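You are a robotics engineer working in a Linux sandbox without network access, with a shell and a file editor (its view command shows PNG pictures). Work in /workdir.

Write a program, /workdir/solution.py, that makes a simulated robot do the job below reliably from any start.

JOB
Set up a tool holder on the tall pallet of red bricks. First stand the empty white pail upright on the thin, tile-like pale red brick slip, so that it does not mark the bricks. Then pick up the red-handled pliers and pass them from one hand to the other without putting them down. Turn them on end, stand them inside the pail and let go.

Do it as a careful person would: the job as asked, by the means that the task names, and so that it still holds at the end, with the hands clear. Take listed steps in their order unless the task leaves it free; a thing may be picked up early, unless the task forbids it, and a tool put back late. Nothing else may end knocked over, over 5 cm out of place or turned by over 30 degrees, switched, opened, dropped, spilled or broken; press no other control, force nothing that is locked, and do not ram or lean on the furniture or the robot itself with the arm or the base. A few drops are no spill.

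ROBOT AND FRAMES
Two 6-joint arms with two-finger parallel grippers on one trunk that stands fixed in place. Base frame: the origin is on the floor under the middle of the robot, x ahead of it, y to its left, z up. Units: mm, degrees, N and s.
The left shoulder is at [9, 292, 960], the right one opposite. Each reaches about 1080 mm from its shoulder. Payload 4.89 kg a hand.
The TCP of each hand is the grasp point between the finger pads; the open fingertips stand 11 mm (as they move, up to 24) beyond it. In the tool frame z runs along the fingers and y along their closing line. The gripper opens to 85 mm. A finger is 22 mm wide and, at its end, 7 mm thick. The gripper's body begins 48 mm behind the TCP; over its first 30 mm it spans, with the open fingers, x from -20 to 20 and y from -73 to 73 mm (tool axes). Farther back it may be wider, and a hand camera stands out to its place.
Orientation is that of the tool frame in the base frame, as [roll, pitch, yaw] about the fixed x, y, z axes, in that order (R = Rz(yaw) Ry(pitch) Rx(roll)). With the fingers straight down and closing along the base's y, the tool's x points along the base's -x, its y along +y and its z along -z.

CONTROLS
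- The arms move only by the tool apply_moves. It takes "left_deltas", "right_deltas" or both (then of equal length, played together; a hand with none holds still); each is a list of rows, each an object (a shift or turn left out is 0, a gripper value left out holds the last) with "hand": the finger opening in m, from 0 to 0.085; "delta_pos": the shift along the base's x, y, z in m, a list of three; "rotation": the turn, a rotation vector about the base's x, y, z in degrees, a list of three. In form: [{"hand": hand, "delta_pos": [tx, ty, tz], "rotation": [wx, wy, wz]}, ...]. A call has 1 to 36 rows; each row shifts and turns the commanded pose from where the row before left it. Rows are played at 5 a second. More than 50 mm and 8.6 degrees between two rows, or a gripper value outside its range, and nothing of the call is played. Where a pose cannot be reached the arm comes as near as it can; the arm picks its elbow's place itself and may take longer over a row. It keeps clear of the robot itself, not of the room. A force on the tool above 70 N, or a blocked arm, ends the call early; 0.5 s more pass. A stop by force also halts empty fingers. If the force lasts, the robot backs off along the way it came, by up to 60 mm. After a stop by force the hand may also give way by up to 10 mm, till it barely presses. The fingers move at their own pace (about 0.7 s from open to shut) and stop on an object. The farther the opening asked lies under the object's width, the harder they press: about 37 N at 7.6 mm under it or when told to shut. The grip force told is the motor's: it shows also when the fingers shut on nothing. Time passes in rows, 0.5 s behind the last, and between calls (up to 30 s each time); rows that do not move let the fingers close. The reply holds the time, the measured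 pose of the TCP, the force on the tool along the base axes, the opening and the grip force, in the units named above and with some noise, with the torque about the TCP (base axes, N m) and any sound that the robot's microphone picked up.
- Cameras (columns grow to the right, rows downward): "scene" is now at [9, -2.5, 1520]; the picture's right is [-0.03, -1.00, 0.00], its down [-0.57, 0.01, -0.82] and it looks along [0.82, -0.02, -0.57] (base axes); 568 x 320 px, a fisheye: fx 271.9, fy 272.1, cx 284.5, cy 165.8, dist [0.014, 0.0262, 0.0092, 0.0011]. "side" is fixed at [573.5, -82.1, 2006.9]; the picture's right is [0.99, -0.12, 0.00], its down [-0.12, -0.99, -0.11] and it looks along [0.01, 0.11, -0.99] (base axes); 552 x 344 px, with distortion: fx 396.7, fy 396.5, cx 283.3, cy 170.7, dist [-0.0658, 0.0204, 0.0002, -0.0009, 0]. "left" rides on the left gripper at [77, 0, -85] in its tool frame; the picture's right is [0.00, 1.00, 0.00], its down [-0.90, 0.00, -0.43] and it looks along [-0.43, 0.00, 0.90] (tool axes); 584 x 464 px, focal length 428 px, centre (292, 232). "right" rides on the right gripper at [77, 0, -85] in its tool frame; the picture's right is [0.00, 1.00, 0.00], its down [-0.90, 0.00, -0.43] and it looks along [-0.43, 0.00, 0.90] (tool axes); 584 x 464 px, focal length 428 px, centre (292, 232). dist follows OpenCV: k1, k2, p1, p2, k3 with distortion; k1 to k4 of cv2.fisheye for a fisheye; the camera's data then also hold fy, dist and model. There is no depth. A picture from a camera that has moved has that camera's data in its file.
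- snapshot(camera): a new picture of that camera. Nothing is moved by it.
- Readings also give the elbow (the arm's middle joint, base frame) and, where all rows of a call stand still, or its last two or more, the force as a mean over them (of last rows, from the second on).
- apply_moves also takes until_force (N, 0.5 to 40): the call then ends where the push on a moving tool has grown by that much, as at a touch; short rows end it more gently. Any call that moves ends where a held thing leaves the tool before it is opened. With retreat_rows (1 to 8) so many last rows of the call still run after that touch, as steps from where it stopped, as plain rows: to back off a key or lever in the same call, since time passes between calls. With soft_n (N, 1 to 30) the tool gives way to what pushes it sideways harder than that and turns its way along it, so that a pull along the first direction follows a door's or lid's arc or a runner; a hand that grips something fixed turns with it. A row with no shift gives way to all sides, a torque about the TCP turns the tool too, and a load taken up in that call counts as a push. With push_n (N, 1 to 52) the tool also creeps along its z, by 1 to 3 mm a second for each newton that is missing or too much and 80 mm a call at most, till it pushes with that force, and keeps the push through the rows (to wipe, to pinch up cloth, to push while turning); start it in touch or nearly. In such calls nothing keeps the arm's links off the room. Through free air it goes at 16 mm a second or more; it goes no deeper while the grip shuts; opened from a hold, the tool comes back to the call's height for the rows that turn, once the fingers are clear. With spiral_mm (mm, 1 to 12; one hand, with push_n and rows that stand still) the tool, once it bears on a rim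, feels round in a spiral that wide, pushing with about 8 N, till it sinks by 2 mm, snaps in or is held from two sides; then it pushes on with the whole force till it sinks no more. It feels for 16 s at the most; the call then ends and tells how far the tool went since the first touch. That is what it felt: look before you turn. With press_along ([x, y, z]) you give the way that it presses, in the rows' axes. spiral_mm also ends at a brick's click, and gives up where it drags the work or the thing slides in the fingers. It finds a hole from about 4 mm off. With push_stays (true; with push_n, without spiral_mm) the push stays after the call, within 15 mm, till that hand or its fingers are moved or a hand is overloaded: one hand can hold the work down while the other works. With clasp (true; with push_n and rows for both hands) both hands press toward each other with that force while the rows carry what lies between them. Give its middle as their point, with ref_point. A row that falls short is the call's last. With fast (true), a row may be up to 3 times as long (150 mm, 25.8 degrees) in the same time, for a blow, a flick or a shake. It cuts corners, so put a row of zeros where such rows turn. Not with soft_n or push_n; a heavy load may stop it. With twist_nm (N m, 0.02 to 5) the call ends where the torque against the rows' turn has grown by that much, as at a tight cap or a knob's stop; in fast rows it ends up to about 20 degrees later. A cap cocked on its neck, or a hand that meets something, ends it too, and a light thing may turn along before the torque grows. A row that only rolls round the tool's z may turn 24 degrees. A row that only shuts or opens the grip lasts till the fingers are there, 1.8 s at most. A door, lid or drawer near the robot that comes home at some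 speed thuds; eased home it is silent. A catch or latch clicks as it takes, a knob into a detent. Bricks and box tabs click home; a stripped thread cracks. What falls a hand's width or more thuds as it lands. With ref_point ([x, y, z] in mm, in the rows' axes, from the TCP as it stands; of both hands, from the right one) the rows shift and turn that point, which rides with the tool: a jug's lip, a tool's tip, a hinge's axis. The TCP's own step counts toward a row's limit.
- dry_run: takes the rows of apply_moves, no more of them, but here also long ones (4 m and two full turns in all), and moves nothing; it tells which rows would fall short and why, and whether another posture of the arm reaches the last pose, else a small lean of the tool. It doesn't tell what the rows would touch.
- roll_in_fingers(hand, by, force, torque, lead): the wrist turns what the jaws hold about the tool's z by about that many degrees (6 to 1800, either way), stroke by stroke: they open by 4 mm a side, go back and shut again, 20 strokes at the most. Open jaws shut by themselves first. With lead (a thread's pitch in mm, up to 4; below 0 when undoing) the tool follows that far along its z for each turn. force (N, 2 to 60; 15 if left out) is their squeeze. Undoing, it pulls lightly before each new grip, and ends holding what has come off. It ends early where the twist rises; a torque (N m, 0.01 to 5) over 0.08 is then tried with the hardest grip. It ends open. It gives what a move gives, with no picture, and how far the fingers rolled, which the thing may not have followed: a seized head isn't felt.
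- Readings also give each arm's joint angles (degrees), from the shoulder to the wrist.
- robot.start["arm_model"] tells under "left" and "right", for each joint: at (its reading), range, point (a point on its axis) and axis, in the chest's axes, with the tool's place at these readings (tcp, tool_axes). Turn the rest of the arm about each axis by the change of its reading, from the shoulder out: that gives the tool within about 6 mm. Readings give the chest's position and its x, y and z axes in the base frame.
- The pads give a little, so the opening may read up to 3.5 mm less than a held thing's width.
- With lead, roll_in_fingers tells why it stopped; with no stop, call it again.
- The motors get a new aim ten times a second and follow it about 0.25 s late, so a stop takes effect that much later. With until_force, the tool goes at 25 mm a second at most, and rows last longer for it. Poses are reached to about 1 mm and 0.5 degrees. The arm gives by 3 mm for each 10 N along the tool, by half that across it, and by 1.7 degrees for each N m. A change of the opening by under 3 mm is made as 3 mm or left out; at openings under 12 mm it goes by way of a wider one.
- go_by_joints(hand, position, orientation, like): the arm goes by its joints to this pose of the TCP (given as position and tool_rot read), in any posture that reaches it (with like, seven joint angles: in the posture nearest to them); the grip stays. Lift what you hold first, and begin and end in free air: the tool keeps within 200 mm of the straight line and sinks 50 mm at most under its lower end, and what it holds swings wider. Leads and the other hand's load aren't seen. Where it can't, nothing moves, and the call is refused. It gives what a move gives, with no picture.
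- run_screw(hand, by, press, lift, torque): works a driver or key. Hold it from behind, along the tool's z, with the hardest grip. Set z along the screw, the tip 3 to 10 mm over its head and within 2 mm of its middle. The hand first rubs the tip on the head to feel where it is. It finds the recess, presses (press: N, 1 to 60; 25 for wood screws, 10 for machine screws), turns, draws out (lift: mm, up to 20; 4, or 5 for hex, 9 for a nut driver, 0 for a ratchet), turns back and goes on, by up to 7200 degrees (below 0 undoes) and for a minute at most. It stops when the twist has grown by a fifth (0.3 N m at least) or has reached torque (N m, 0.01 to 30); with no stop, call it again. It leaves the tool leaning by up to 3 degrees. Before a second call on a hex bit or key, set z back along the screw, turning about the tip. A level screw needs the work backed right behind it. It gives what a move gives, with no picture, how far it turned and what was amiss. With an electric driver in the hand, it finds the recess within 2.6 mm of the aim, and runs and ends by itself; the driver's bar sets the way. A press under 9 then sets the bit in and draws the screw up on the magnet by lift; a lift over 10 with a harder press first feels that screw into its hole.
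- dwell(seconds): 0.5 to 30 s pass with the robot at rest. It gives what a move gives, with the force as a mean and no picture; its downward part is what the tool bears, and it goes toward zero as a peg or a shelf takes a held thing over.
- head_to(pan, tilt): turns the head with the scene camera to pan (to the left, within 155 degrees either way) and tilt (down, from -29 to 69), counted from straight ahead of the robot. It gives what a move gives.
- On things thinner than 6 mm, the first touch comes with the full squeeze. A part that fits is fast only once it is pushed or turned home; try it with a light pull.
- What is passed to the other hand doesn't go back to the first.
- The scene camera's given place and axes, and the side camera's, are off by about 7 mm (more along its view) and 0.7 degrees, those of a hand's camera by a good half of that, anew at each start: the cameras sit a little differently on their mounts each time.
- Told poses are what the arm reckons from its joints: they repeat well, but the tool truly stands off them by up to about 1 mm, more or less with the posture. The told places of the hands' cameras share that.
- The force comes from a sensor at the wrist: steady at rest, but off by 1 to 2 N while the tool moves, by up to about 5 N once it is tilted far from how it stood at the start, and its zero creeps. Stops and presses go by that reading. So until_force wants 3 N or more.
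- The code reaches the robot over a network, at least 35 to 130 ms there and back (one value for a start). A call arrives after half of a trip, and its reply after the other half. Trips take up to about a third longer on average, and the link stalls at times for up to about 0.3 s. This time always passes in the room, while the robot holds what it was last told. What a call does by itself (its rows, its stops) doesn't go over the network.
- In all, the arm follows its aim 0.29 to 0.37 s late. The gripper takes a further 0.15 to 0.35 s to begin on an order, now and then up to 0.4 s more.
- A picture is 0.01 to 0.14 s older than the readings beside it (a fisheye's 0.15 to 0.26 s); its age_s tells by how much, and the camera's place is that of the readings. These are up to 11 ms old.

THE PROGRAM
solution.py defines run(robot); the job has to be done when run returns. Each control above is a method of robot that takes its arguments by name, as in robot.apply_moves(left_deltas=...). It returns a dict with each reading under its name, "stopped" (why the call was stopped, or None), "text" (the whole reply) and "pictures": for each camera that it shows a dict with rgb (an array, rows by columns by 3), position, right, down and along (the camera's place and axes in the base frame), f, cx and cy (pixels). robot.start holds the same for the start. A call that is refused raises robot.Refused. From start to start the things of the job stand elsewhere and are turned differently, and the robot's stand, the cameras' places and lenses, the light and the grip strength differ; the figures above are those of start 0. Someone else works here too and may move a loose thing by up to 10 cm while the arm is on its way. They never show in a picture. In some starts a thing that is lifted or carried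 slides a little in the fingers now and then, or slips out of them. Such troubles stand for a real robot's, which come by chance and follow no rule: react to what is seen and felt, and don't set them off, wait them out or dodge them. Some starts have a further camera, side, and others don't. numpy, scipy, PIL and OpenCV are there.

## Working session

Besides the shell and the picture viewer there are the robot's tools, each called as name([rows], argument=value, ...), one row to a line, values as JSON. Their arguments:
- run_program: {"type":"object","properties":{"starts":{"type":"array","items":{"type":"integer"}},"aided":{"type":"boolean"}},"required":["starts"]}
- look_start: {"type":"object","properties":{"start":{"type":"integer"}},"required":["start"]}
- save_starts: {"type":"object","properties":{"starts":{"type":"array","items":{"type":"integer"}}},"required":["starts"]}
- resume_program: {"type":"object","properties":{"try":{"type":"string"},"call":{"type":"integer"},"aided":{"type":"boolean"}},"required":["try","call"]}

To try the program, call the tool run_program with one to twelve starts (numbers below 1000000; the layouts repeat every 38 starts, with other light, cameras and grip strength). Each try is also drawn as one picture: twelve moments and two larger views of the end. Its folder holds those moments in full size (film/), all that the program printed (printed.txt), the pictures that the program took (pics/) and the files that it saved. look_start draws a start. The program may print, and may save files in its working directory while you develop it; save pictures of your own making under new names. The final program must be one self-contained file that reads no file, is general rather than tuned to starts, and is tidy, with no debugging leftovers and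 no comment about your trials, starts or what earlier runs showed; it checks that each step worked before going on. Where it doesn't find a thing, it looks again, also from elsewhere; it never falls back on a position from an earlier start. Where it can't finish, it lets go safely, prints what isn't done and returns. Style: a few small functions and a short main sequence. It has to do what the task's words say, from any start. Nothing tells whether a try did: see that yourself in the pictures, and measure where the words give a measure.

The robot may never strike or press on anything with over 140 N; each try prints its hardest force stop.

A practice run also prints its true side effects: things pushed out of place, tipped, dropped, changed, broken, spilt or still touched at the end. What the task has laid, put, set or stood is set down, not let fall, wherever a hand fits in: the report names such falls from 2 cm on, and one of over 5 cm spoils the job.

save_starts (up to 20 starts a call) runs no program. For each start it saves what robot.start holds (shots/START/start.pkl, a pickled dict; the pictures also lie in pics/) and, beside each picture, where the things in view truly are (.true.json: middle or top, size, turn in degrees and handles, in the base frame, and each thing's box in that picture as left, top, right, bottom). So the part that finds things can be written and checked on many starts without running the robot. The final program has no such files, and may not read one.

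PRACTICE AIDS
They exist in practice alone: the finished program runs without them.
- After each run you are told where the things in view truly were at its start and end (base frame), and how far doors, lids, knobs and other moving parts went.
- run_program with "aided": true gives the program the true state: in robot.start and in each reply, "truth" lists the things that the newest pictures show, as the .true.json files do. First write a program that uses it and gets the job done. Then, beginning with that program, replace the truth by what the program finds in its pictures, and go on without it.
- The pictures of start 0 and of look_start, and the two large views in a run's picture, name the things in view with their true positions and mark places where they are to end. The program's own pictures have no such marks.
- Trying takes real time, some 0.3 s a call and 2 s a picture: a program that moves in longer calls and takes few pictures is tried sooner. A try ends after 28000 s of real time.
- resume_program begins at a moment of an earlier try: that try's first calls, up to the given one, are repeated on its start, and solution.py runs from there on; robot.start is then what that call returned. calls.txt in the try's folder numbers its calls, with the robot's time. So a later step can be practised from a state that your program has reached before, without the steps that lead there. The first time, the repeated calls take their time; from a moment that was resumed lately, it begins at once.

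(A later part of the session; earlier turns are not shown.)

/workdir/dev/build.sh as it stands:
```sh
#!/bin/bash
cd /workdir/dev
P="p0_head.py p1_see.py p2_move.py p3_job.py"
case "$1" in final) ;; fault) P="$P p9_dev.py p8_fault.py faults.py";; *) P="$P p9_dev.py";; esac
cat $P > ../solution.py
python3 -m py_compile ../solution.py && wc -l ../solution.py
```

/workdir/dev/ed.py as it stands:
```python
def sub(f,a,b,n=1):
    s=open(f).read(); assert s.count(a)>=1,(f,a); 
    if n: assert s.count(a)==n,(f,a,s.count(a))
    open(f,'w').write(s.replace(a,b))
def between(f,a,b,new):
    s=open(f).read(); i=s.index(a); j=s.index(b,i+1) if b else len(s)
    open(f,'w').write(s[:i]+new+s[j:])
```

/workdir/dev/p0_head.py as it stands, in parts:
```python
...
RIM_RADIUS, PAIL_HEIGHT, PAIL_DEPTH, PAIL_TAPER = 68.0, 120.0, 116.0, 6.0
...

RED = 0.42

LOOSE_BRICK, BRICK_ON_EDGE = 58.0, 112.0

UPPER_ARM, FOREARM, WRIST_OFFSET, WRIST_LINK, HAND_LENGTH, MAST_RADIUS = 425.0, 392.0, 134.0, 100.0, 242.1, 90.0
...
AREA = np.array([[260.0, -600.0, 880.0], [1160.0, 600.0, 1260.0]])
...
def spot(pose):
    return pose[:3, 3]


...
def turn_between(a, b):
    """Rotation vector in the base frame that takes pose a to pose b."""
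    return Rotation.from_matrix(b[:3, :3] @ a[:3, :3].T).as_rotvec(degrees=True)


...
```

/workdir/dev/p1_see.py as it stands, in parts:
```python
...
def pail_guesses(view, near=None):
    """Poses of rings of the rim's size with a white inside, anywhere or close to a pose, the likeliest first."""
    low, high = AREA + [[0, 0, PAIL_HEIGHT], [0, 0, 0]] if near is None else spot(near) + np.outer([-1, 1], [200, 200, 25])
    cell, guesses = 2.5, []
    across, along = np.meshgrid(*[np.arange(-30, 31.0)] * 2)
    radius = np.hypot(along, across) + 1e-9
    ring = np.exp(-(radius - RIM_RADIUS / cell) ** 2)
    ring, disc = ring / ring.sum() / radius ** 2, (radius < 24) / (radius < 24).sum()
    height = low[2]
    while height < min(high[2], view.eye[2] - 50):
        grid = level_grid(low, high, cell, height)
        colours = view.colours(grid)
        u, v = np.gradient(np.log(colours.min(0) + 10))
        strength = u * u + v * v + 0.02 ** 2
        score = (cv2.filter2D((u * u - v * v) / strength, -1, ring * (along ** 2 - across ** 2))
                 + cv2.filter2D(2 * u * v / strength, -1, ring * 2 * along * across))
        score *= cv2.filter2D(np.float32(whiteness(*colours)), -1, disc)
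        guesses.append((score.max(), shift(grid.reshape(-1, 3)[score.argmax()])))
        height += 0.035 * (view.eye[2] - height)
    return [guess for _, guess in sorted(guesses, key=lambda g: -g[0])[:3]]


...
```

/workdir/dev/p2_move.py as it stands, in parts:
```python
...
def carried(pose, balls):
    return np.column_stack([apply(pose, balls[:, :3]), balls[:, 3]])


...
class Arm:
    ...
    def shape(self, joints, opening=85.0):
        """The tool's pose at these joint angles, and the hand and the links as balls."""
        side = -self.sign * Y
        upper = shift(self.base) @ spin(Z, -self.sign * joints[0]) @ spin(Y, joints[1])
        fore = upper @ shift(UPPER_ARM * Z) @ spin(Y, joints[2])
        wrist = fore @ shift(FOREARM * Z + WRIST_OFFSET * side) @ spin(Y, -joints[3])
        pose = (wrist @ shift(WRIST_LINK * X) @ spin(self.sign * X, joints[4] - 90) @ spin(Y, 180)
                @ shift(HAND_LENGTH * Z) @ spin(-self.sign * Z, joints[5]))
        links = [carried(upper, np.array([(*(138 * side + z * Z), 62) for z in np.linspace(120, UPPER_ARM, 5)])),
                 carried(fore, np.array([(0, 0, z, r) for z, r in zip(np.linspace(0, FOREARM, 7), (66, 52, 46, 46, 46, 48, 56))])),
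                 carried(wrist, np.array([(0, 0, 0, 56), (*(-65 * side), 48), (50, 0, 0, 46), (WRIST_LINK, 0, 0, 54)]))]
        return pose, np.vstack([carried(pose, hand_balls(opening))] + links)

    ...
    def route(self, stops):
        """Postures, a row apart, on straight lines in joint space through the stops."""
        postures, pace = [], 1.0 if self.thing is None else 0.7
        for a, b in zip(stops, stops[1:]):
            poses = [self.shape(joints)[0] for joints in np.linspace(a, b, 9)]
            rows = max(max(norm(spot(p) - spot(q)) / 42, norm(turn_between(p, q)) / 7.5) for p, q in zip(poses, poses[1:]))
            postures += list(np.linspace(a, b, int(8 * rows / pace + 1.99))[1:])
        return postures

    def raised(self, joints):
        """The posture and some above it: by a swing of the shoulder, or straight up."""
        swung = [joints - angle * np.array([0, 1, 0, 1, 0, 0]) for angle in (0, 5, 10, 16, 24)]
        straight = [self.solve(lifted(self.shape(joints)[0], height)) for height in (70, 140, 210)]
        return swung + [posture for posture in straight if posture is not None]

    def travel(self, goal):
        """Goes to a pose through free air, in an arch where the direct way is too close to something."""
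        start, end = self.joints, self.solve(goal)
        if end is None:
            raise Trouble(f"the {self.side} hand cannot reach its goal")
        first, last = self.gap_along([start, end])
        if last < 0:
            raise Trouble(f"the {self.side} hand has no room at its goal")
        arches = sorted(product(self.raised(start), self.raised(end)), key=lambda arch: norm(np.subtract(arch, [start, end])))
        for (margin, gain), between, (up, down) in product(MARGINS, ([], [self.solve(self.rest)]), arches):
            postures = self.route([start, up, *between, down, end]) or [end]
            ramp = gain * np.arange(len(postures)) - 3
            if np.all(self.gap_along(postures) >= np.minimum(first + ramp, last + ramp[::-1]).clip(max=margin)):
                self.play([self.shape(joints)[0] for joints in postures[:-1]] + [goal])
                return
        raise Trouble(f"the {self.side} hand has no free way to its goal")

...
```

run_program(starts=[5014,5053,5092,5131,5170,5209,5248,5287,5326,5365,5404,5443])

```text
start 5014: the program ran to its end; ended at 132 s after 67 calls; force stops 0; side effects: none; picture: runs/012_start5014/film.png
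truly, at the start (base frame, mm): gravel pail middle [549.0, 183.0, 1005.0], turned 68.0 degrees; brick slip middle [735.0, -112.0, 1066.0], turned 147.0 degrees; pliers middle [962.0, -14.0, 1065.0], turned 85.0 degrees; gravel pail top [549.0, 183.0, 949.0], turned 68.0 degrees; facing brick middle [716.0, -281.0, 1085.0], turned 177.0 degrees
truly, at the end (base frame, mm): gravel pail middle [734.0, -110.0, 1135.0], turned 24.0 degrees; brick slip middle [735.0, -112.0, 1066.0], turned 147.0 degrees; pliers middle [702.0, -142.0, 1163.0], turned 51.0 degrees; gravel pail top [734.0, -110.0, 1079.0], turned 24.0 degrees; facing brick middle [716.0, -281.0, 1085.0], turned 177.0 degrees
The pliers stand in the pail on the slip.

start 5053: the program ran to its end; ended at 125 s after 67 calls; force stops 0; side effects: none; picture: runs/012_start5053/film.png
truly, at the start (base frame, mm): gravel pail middle [501.0, 42.0, 1005.0], turned 122.0 degrees; brick slip middle [700.0, -34.0, 1066.0], turned 148.0 degrees; pliers middle [924.0, 68.0, 1065.0], turned 87.0 degrees; gravel pail top [501.0, 42.0, 949.0], turned 122.0 degrees; facing brick middle [685.0, -204.0, 1085.0], turned 178.0 degrees; facing brick middle [681.0, -209.0, 1001.0], turned 176.0 degrees; facing brick middle [678.0, -274.0, 1000.0], turned 176.0 degrees; facing brick middle [688.0, -142.0, 1001.0], turned 177.0 degrees; facing brick middle [677.0, -340.0, 1001.0], turned 176.0 degrees; facing brick middle [690.0, -77.0, 1001.0], turned 177.0 degrees; facing brick middle [670.0, -405.0, 1001.0], turned 176.0 degrees; facing brick middle [697.0, -11.0, 1001.0], turned 176.0 degrees
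truly, at the end (base frame, mm): gravel pail middle [699.0, -32.0, 1135.0], turned 107.0 degrees; brick slip middle [700.0, -34.0, 1066.0], turned 148.0 degrees; pliers middle [655.0, -21.0, 1163.0], turned -10.0 degrees; gravel pail top [699.0, -32.0, 1079.0], turned 107.0 degrees; facing brick middle [685.0, -204.0, 1085.0], turned 178.0 degrees; facing brick middle [670.0, -405.0, 1001.0], turned 176.0 degrees; facing brick middle [668.0, -472.0, 1001.0], turned 176.0 degrees; facing brick middle [677.0, -340.0, 1001.0], turned 176.0 degrees
The pliers stand in the pail on the slip.

start 5092: the program ran to its end; ended at 140 s after 77 calls; force stops 0; side effects: none; picture: runs/012_start5092/film.png
truly, at the start (base frame, mm): gravel pail middle [436.0, 104.0, 1005.0], turned 176.0 degrees; brick slip middle [655.0, -113.0, 1066.0], turned 153.0 degrees; pliers middle [871.0, 6.0, 1065.0], turned 91.0 degrees; gravel pail top [436.0, 104.0, 949.0], turned 176.0 degrees; facing brick middle [653.0, -283.0, 1085.0], turned -177.0 degrees; facing brick middle [651.0, -90.0, 1001.0], turned -179.0 degrees; facing brick middle [649.0, -156.0, 1001.0], turned -179.0 degrees; facing brick middle [646.0, -24.0, 1000.0], turned -179.0 degrees; facing brick middle [648.0, 42.0, 1000.0], turned -179.0 degrees; facing brick middle [652.0, -222.0, 1001.0], turned -179.0 degrees; facing brick middle [650.0, -288.0, 1001.0], turned -179.0 degrees
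truly, at the end (base frame, mm): gravel pail middle [653.0, -115.0, 1135.0], turned 129.0 degrees; brick slip middle [655.0, -113.0, 1066.0], turned 153.0 degrees; pliers middle [608.0, -103.0, 1163.0], turned -12.0 degrees; gravel pail top [653.0, -116.0, 1079.0], turned 129.0 degrees; facing brick middle [653.0, -283.0, 1085.0], turned -177.0 degrees; facing brick middle [652.0, -354.0, 1000.0], turned -179.0 degrees; facing brick middle [656.0, -420.0, 1001.0], turned -179.0 degrees; facing brick middle [654.0, -486.0, 1001.0], turned -179.0 degrees; facing brick middle [650.0, -288.0, 1001.0], turned -179.0 degrees
Trouble: the pail is no longer where it was.
The pliers stand in the pail on the slip.

start 5131: the program ran to its end; ended at 167 s after 85 calls; force stops 0; side effects: none; picture: runs/012_start5131/film.png
truly, at the start (base frame, mm): gravel pail middle [634.0, 154.0, 1005.0], turned 4.0 degrees; brick slip middle [635.0, -117.0, 1066.0], turned 155.0 degrees; pliers middle [846.0, 11.0, 1065.0], turned 93.0 degrees; gravel pail top [634.0, 154.0, 949.0], turned 4.0 degrees; facing brick middle [639.0, -287.0, 1085.0], turned -175.0 degrees; facing brick middle [629.0, -94.0, 1001.0], turned -177.0 degrees; facing brick middle [630.0, -160.0, 1001.0], turned -177.0 degrees; facing brick middle [622.0, -28.0, 1000.0], turned -177.0 degrees; facing brick middle [635.0, -226.0, 1001.0], turned -177.0 degrees; facing brick middle [622.0, 38.0, 1000.0], turned -177.0 degrees; facing brick middle [636.0, -292.0, 1001.0], turned -177.0 degrees
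truly, at the end (base frame, mm): gravel pail middle [635.0, -120.0, 1135.0], turned -32.0 degrees; brick slip middle [635.0, -117.0, 1066.0], turned 155.0 degrees; pliers middle [591.0, -109.0, 1163.0], turned -9.0 degrees; gravel pail top [635.0, -120.0, 1079.0], turned -32.0 degrees; facing brick middle [639.0, -287.0, 1085.0], turned -175.0 degrees; facing brick middle [640.0, -357.0, 1000.0], turned -177.0 degrees; facing brick middle [647.0, -424.0, 1001.0], turned -177.0 degrees; facing brick middle [636.0, -292.0, 1001.0], turned -177.0 degrees; facing brick middle [647.0, -489.0, 1001.0], turned -177.0 degrees
Trouble: stopped in row 3 (left hand): the held thing left the tool.
The pliers stand in the pail on the slip.

start 5170: the program ran to its end; ended at 127 s after 67 calls; force stops 0; side effects: none; picture: runs/012_start5170/film.png
truly, at the start (base frame, mm): gravel pail middle [664.0, 68.0, 1005.0], turned 110.0 degrees; brick slip middle [638.0, -227.0, 1066.0], turned 147.0 degrees; pliers middle [866.0, -131.0, 1065.0], turned 85.0 degrees; gravel pail top [664.0, 68.0, 949.0], turned 110.0 degrees; facing brick middle [618.0, -396.0, 1085.0], turned 177.0 degrees; facing brick middle [636.0, -204.0, 1001.0], turned 175.0 degrees; facing brick middle [627.0, -270.0, 1001.0], turned 175.0 degrees; facing brick middle [639.0, -138.0, 1000.0], turned 175.0 degrees; facing brick middle [623.0, -335.0, 1001.0], turned 175.0 degrees
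truly, at the end (base frame, mm): gravel pail middle [641.0, -225.0, 1135.0], turned 68.0 degrees; brick slip middle [638.0, -227.0, 1066.0], turned 147.0 degrees; pliers middle [599.0, -210.0, 1163.0], turned -20.0 degrees; gravel pail top [641.0, -225.0, 1079.0], turned 68.0 degrees; facing brick middle [618.0, -396.0, 1085.0], turned 177.0 degrees; facing brick middle [615.0, -401.0, 1001.0], turned 175.0 degrees; facing brick middle [609.0, -466.0, 1000.0], turned 175.0 degrees; facing brick middle [623.0, -335.0, 1001.0], turned 175.0 degrees; facing brick middle [607.0, -533.0, 1001.0], turned 175.0 degrees; facing brick middle [627.0, -270.0, 1001.0], turned 175.0 degrees; facing brick middle [597.0, -598.0, 1001.0], turned 175.0 degrees
The pliers stand in the pail on the slip.

start 5209: the program ran to its end; ended at 126 s after 67 calls; force stops 0; side effects: none; picture: runs/012_start5209/film.png
truly, at the start (base frame, mm): gravel pail middle [465.0, 74.0, 1005.0], turned 157.0 degrees; brick slip middle [693.0, -131.0, 1066.0], turned 157.0 degrees; pliers middle [898.0, 5.0, 1065.0], turned 95.0 degrees; gravel pail top [465.0, 74.0, 949.0], turned 157.0 degrees; facing brick middle [704.0, -301.0, 1085.0], turned -173.0 degrees
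truly, at the end (base frame, mm): gravel pail middle [692.0, -131.0, 1135.0], turned 112.0 degrees; brick slip middle [693.0, -131.0, 1066.0], turned 157.0 degrees; pliers middle [654.0, -110.0, 1162.0], turned -40.0 degrees; gravel pail top [692.0, -131.0, 1079.0], turned 112.0 degrees; facing brick middle [704.0, -301.0, 1085.0], turned -173.0 degrees
The pliers stand in the pail on the slip.

start 5248: the program ran to its end; ended at 121 s after 68 calls; force stops 0; side effects: none; picture: runs/012_start5248/film.png
truly, at the start (base frame, mm): gravel pail middle [421.0, 116.0, 1005.0], turned 174.0 degrees; brick slip middle [625.0, -181.0, 1066.0], turned 150.0 degrees; pliers middle [847.0, -73.0, 1065.0], turned 88.0 degrees; gravel pail top [421.0, 116.0, 949.0], turned 174.0 degrees; facing brick middle [622.0, -157.0, 1001.0], turned 178.0 degrees; facing brick middle [621.0, -92.0, 1000.0], turned 178.0 degrees; facing brick middle [616.0, -223.0, 1001.0], turned 178.0 degrees; facing brick middle [614.0, -351.0, 1085.0], turned 180.0 degrees; facing brick middle [627.0, -25.0, 1000.0], turned 178.0 degrees; facing brick middle [616.0, -289.0, 1001.0], turned 178.0 degrees; facing brick middle [611.0, -356.0, 1001.0], turned 178.0 degrees
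truly, at the end (base frame, mm): gravel pail middle [625.0, -181.0, 1135.0], turned 116.0 degrees; brick slip middle [625.0, -181.0, 1066.0], turned 150.0 degrees; pliers middle [585.0, -161.0, 1162.0], turned -36.0 degrees; gravel pail top [625.0, -181.0, 1079.0], turned 116.0 degrees; facing brick middle [614.0, -351.0, 1085.0], turned 180.0 degrees; facing brick middle [609.0, -421.0, 1000.0], turned 178.0 degrees; facing brick middle [611.0, -356.0, 1001.0], turned 178.0 degrees; facing brick middle [610.0, -488.0, 1001.0], turned 178.0 degrees; facing brick middle [616.0, -289.0, 1001.0], turned 178.0 degrees; facing brick middle [604.0, -553.0, 1001.0], turned 178.0 degrees; facing brick middle [616.0, -223.0, 1001.0], turned 178.0 degrees
The pliers stand in the pail on the slip.

start 5287: the program ran to its end; ended at 142 s after 77 calls; force stops 0; side effects: none; picture: runs/012_start5287/film.png
truly, at the start (base frame, mm): gravel pail middle [519.0, 141.0, 1005.0], turned -91.0 degrees; brick slip middle [664.0, -161.0, 1066.0], turned 146.0 degrees; pliers middle [892.0, -68.0, 1065.0], turned 84.0 degrees; gravel pail top [519.0, 141.0, 949.0], turned -91.0 degrees; facing brick middle [641.0, -329.0, 1085.0], turned 176.0 degrees; facing brick middle [652.0, -203.0, 1001.0], turned 174.0 degrees; facing brick middle [647.0, -268.0, 1001.0], turned 174.0 degrees; facing brick middle [662.0, -137.0, 1001.0], turned 174.0 degrees; facing brick middle [637.0, -334.0, 1001.0], turned 174.0 degrees; facing brick middle [665.0, -71.0, 1000.0], turned 174.0 degrees; facing brick middle [631.0, -399.0, 1000.0], turned 174.0 degrees; facing brick middle [675.0, -6.0, 1000.0], turned 174.0 degrees; facing brick middle [627.0, -466.0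, 1001.0], turned 174.0 degrees
truly, at the end (base frame, mm): gravel pail middle [661.0, -156.0, 1135.0], turned -131.0 degrees; brick slip middle [664.0, -161.0, 1066.0], turned 146.0 degrees; pliers middle [617.0, -144.0, 1162.0], turned -23.0 degrees; gravel pail top [661.0, -156.0, 1079.0], turned -131.0 degrees; facing brick middle [641.0, -329.0, 1085.0], turned 176.0 degrees; facing brick middle [631.0, -399.0, 1000.0], turned 174.0 degrees; facing brick middle [627.0, -466.0, 1001.0], turned 174.0 degrees; facing brick middle [637.0, -334.0, 1001.0], turned 174.0 degrees; facing brick middle [617.0, -530.0, 1001.0], turned 174.0 degrees; facing brick middle [647.0, -268.0, 1001.0], turned 174.0 degrees; facing brick middle [613.0, -597.0, 1001.0], turned 174.0 degrees
Trouble: the pail is no longer where it was.
The pliers stand in the pail on the slip.

start 5326: the program ran to its end; ended at 122 s after 70 calls; force stops 0; side effects: none; picture: runs/012_start5326/film.png
truly, at the start (base frame, mm): gravel pail middle [436.0, 121.0, 1005.0], turned 165.0 degrees; brick slip middle [638.0, -151.0, 1066.0], turned 152.0 degrees; pliers middle [856.0, -36.0, 1065.0], turned 90.0 degrees; gravel pail top [436.0, 121.0, 949.0], turned 165.0 degrees; facing brick middle [633.0, -321.0, 1085.0], turned -178.0 degrees; facing brick middle [634.0, -128.0, 1001.0], turned 180.0 degrees; facing brick middle [630.0, -62.0, 1000.0], turned -180.0 degrees; facing brick middle [630.0, -194.0, 1001.0], turned 180.0 degrees; facing brick middle [634.0, 5.0, 1000.0], turned -180.0 degrees; facing brick middle [632.0, -260.0, 1001.0], turned 180.0 degrees
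truly, at the end (base frame, mm): gravel pail middle [639.0, -154.0, 1135.0], turned 116.0 degrees; brick slip middle [638.0, -151.0, 1066.0], turned 152.0 degrees; pliers middle [594.0, -144.0, 1163.0], turned -7.0 degrees; gravel pail top [639.0, -155.0, 1079.0], turned 116.0 degrees; facing brick middle [633.0, -321.0, 1085.0], turned -178.0 degrees; facing brick middle [630.0, -391.0, 1000.0], turned 180.0 degrees; facing brick middle [633.0, -458.0, 1001.0], turned 180.0 degrees; facing brick middle [630.0, -326.0, 1001.0], turned 180.0 degrees; facing brick middle [629.0, -523.0, 1001.0], turned 180.0 degrees; facing brick middle [632.0, -260.0, 1001.0], turned 180.0 degrees
The pliers stand in the pail on the slip.

start 5365: the program ran to its end; ended at 125 s after 68 calls; force stops 0; side effects: none; picture: runs/012_start5365/film.png
truly, at the start (base frame, mm): gravel pail middle [476.0, 182.0, 1005.0], turned -86.0 degrees; brick slip middle [678.0, -111.0, 1066.0], turned 150.0 degrees; pliers middle [899.0, 0.0, 1065.0], turned 89.0 degrees; gravel pail top [476.0, 182.0, 949.0], turned -86.0 degrees; facing brick middle [669.0, -281.0, 1085.0], turned -180.0 degrees; facing brick middle [670.0, -153.0, 1001.0], turned 179.0 degrees; facing brick middle [675.0, -87.0, 1001.0], turned 178.0 degrees; facing brick middle [670.0, -219.0, 1001.0], turned 179.0 degrees; facing brick middle [673.0, -22.0, 1000.0], turned 179.0 degrees
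truly, at the end (base frame, mm): gravel pail middle [676.0, -109.0, 1135.0], turned -130.0 degrees; brick slip middle [678.0, -111.0, 1066.0], turned 150.0 degrees; pliers middle [631.0, -96.0, 1163.0], turned -13.0 degrees; gravel pail top [676.0, -109.0, 1079.0], turned -130.0 degrees; facing brick middle [669.0, -281.0, 1085.0], turned -180.0 degrees; facing brick middle [666.0, -418.0, 1001.0], turned 178.0 degrees; facing brick middle [665.0, -351.0, 1000.0], turned 178.0 degrees; facing brick middle [661.0, -483.0, 1001.0], turned 178.0 degrees
The pliers stand in the pail on the slip.

start 5404: the program ran to its end; ended at 125 s after 68 calls; force stops 0; side effects: none; picture: runs/012_start5404/film.png
truly, at the start (base frame, mm): gravel pail middle [660.0, 105.0, 1005.0], turned 158.0 degrees; brick slip middle [671.0, -201.0, 1066.0], turned 148.0 degrees; pliers middle [895.0, -100.0, 1065.0], turned 86.0 degrees; gravel pail top [660.0, 105.0, 949.0], turned 158.0 degrees; facing brick middle [654.0, -371.0, 1085.0], turned 178.0 degrees; facing brick middle [676.0, -46.0, 1000.0], turned 176.0 degrees
truly, at the end (base frame, mm): gravel pail middle [674.0, -200.0, 1135.0], turned 122.0 degrees; brick slip middle [671.0, -201.0, 1066.0], turned 148.0 degrees; pliers middle [630.0, -190.0, 1163.0], turned -8.0 degrees; gravel pail top [674.0, -200.0, 1079.0], turned 122.0 degrees; facing brick middle [654.0, -371.0, 1085.0], turned 178.0 degrees; facing brick middle [647.0, -441.0, 1000.0], turned 176.0 degrees; facing brick middle [651.0, -376.0, 1001.0], turned 176.0 degrees; facing brick middle [646.0, -507.0, 1001.0], turned 176.0 degrees; facing brick middle [658.0, -310.0, 1001.0], turned 176.0 degrees
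The pliers stand in the pail on the slip.

start 5443: the program ran to its end; ended at 122 s after 68 calls; force stops 0; side effects: none; picture: runs/012_start5443/film.png
truly, at the start (base frame, mm): gravel pail middle [461.0, 129.0, 1005.0], turned -80.0 degrees; brick slip middle [651.0, -161.0, 1066.0], turned 148.0 degrees; pliers middle [876.0, -60.0, 1065.0], turned 86.0 degrees; gravel pail top [461.0, 129.0, 949.0], turned -80.0 degrees; facing brick middle [635.0, -330.0, 1085.0], turned 178.0 degrees; facing brick middle [649.0, -137.0, 1001.0], turned 176.0 degrees; facing brick middle [641.0, -203.0, 1001.0], turned 176.0 degrees; facing brick middle [649.0, -71.0, 1000.0], turned 176.0 degrees; facing brick middle [639.0, -269.0, 1001.0], turned 176.0 degrees; facing brick middle [658.0, -5.0, 1000.0], turned 176.0 degrees; facing brick middle [631.0, -335.0, 1001.0], turned 176.0 degrees
truly, at the end (base frame, mm): gravel pail middle [650.0, -160.0, 1135.0], turned -122.0 degrees; brick slip middle [651.0, -161.0, 1066.0], turned 148.0 degrees; pliers middle [605.0, -150.0, 1163.0], turned -6.0 degrees; gravel pail top [650.0, -160.0, 1079.0], turned -122.0 degrees; facing brick middle [635.0, -330.0, 1085.0], turned 178.0 degrees; facing brick middle [628.0, -400.0, 1000.0], turned 176.0 degrees; facing brick middle [626.0, -467.0, 1001.0], turned 176.0 degrees; facing brick middle [631.0, -335.0, 1001.0], turned 176.0 degrees; facing brick middle [618.0, -532.0, 1001.0], turned 176.0 degrees; facing brick middle [639.0, -269.0, 1001.0], turned 176.0 degrees
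The pliers stand in the pail on the slip.
```

View /workdir/runs/012_start5131/film.png

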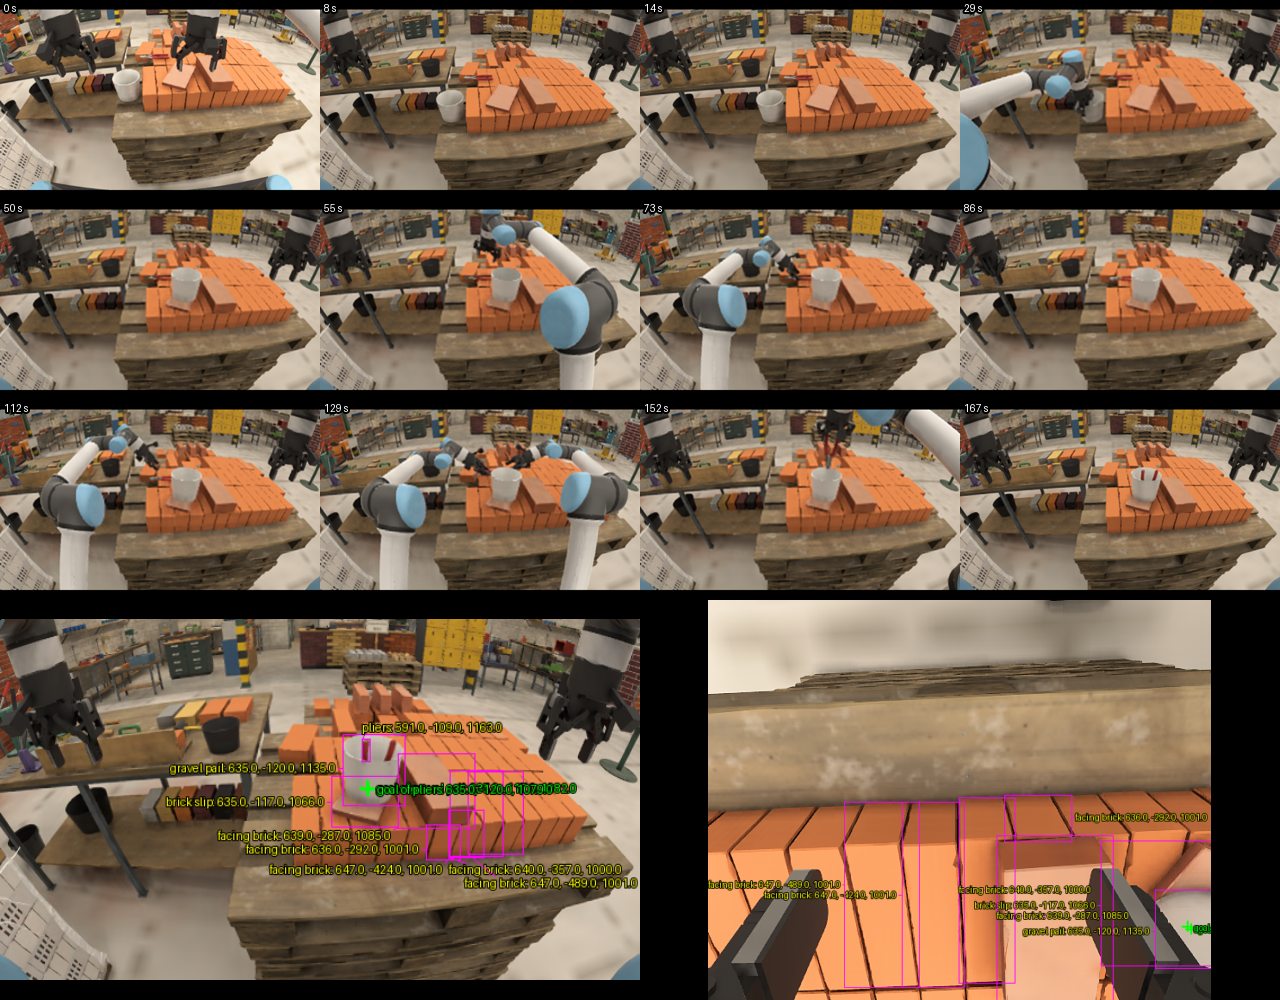

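View /workdir/runs/012_start5014/film.png

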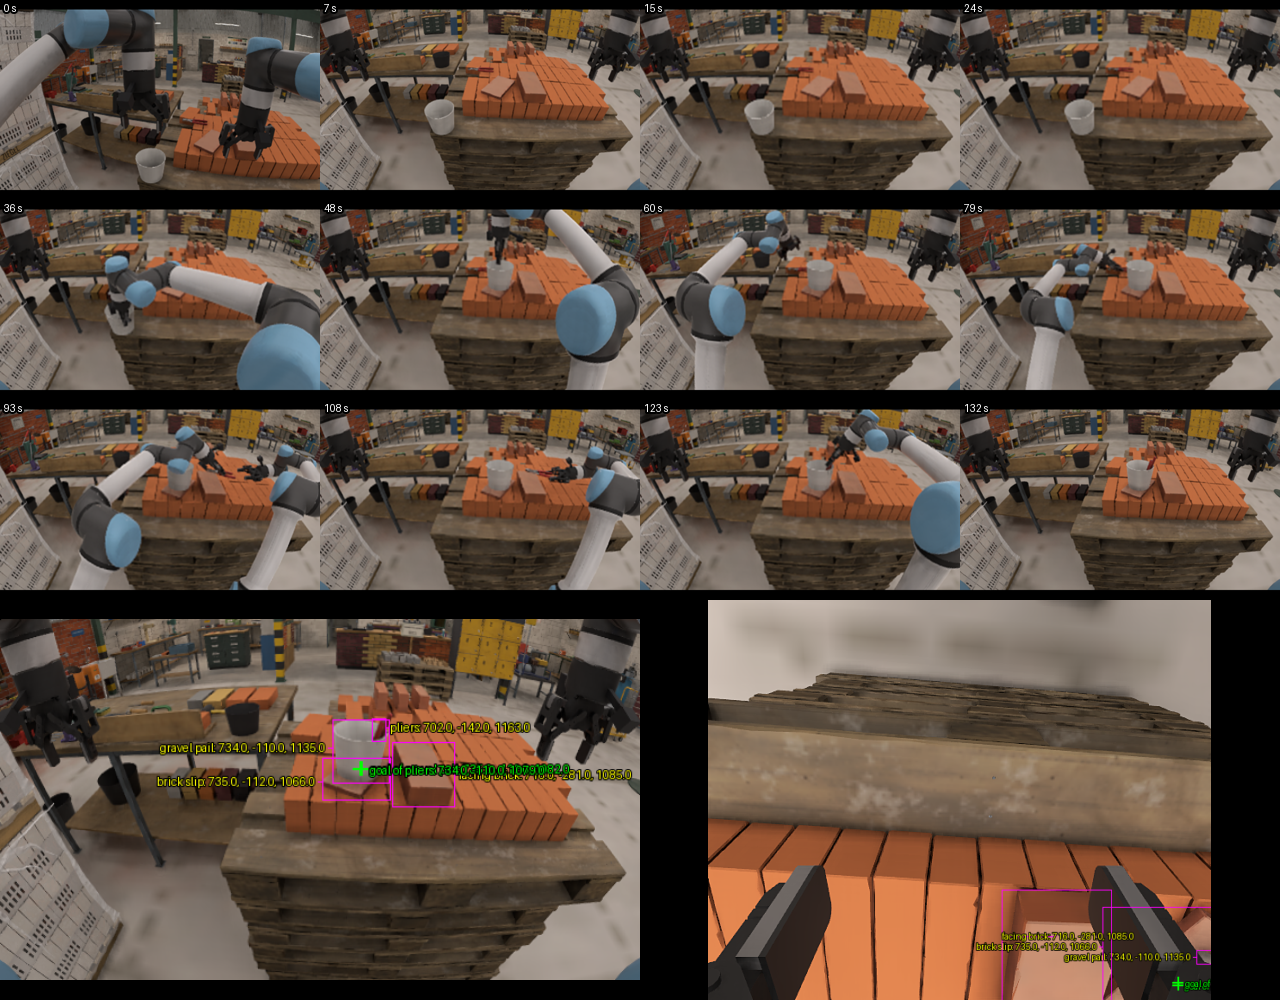

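```bash
cd /workdir && cp solution.py dev/final_v2.py; cut -c1-150 runs/012_start5131/calls.txt | sed -n 20,50p; awk 'length>120 {print FNR": "length}' solution.py
```

```text
20 35.7 s apply_moves
21 35.9 s snapshot
22 38.5 s apply_moves
23 40.1 s apply_moves
24 42.0 s apply_moves
25 43.8 s apply_moves
26 45.3 s apply_moves
27 45.4 s snapshot
28 49.9 s apply_moves
29 50.0 s snapshot
30 55.2 s apply_moves
31 55.3 s snapshot
32 62.0 s apply_moves
33 63.6 s apply_moves
34 67.9 s apply_moves
35 68.0 s snapshot
36 69.6 s apply_moves
37 71.9 s apply_moves
38 72.9 s apply_moves
39 75.2 s apply_moves
40 76.6 s apply_moves
41 76.8 s snapshot
42 78.7 s apply_moves
43 80.3 s dwell
44 81.8 s apply_moves
45 85.8 s apply_moves
46 89.4 s apply_moves
47 89.6 s snapshot
48 93.4 s apply_moves
49 95.4 s apply_moves
50 100.5 s apply_moves
292: 123
544: 131
633: 123
651: 126
```

```bash
cd /workdir/dev && python3 - <<'E'
from ed import *
sub('p1_see.py','''    low, high = AREA + [[0, 0, PAIL_HEIGHT], [0, 0, 0]] if near is None else spot(near) + np.outer([-1, 1], [200, 200, 25])
''','''    low, high = AREA[0] + PAIL_HEIGHT * Z, AREA[1]
    if near is not None:
        low, high = spot(near) + np.outer([-1, 1], [200, 200, 25])
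''')
sub('p2_move.py','''        links = [carried(upper, np.array([(*(138 * side + z * Z), 62) for z in np.linspace(120, UPPER_ARM, 5)])),
                 carried(fore, np.array([(0, 0, z, r) for z, r in zip(np.linspace(0, FOREARM, 7), (66, 52, 46, 46, 46, 48, 56))])),
''','''        radii = 66, 52, 46, 46, 46, 48, 56
        links = [carried(upper, np.array([(*(138 * side + z * Z), 62) for z in np.linspace(120, UPPER_ARM, 5)])),
                 carried(fore, np.array([(0, 0, z, r) for z, r in zip(np.linspace(0, FOREARM, 7), radii)])),
''')
sub('p2_move.py','''            rows = max(max(norm(spot(p) - spot(q)) / 42, norm(turn_between(p, q)) / 7.5) for p, q in zip(poses, poses[1:]))
''','''            rows = max(max(norm(spot(p) - spot(q)) / 42, norm(turn_between(p, q)) / 7.5)
                       for p, q in zip(poses, poses[1:]))
''')
sub('p2_move.py','''        arches = sorted(product(self.raised(start), self.raised(end)), key=lambda arch: norm(np.subtract(arch, [start, end])))
''','''        arches = sorted(product(self.raised(start), self.raised(end)),
                        key=lambda arch: norm(np.subtract(arch, [start, end])))
''')
sub('p0_head.py','''RED = 0.42
''','''# The redness above which a colour is that of the handles rather than of a brick.
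RED = 0.42
''')
sub('p0_head.py','''LOOSE_BRICK, BRICK_ON_EDGE = ''','''# Heights of a brick that lies flat and of one on its edge.
LOOSE_BRICK, BRICK_ON_EDGE = ''')
E
./build.sh final; cd ..; awk 'length>120' solution.py | wc -l; diff dev/final_v2.py solution.py | grep -c '^[<>]'; python3 -c "print([(s, s%38) for s in range(6014,6014+39*12,39)], [(s, s%38) for s in range(7014,7014+39*12,39)])"
```

```text
1178 ../solution.py
0
15
[(6014, 10), (6053, 11), (6092, 12), (6131, 13), (6170, 14), (6209, 15), (6248, 16), (6287, 17), (6326, 18), (6365, 19), (6404, 20), (6443, 21)] [(7014, 22), (7053, 23), (7092, 24), (7131, 25), (7170, 26), (7209, 27), (7248, 28), (7287, 29), (7326, 30), (7365, 31), (7404, 32), (7443, 33)]
```

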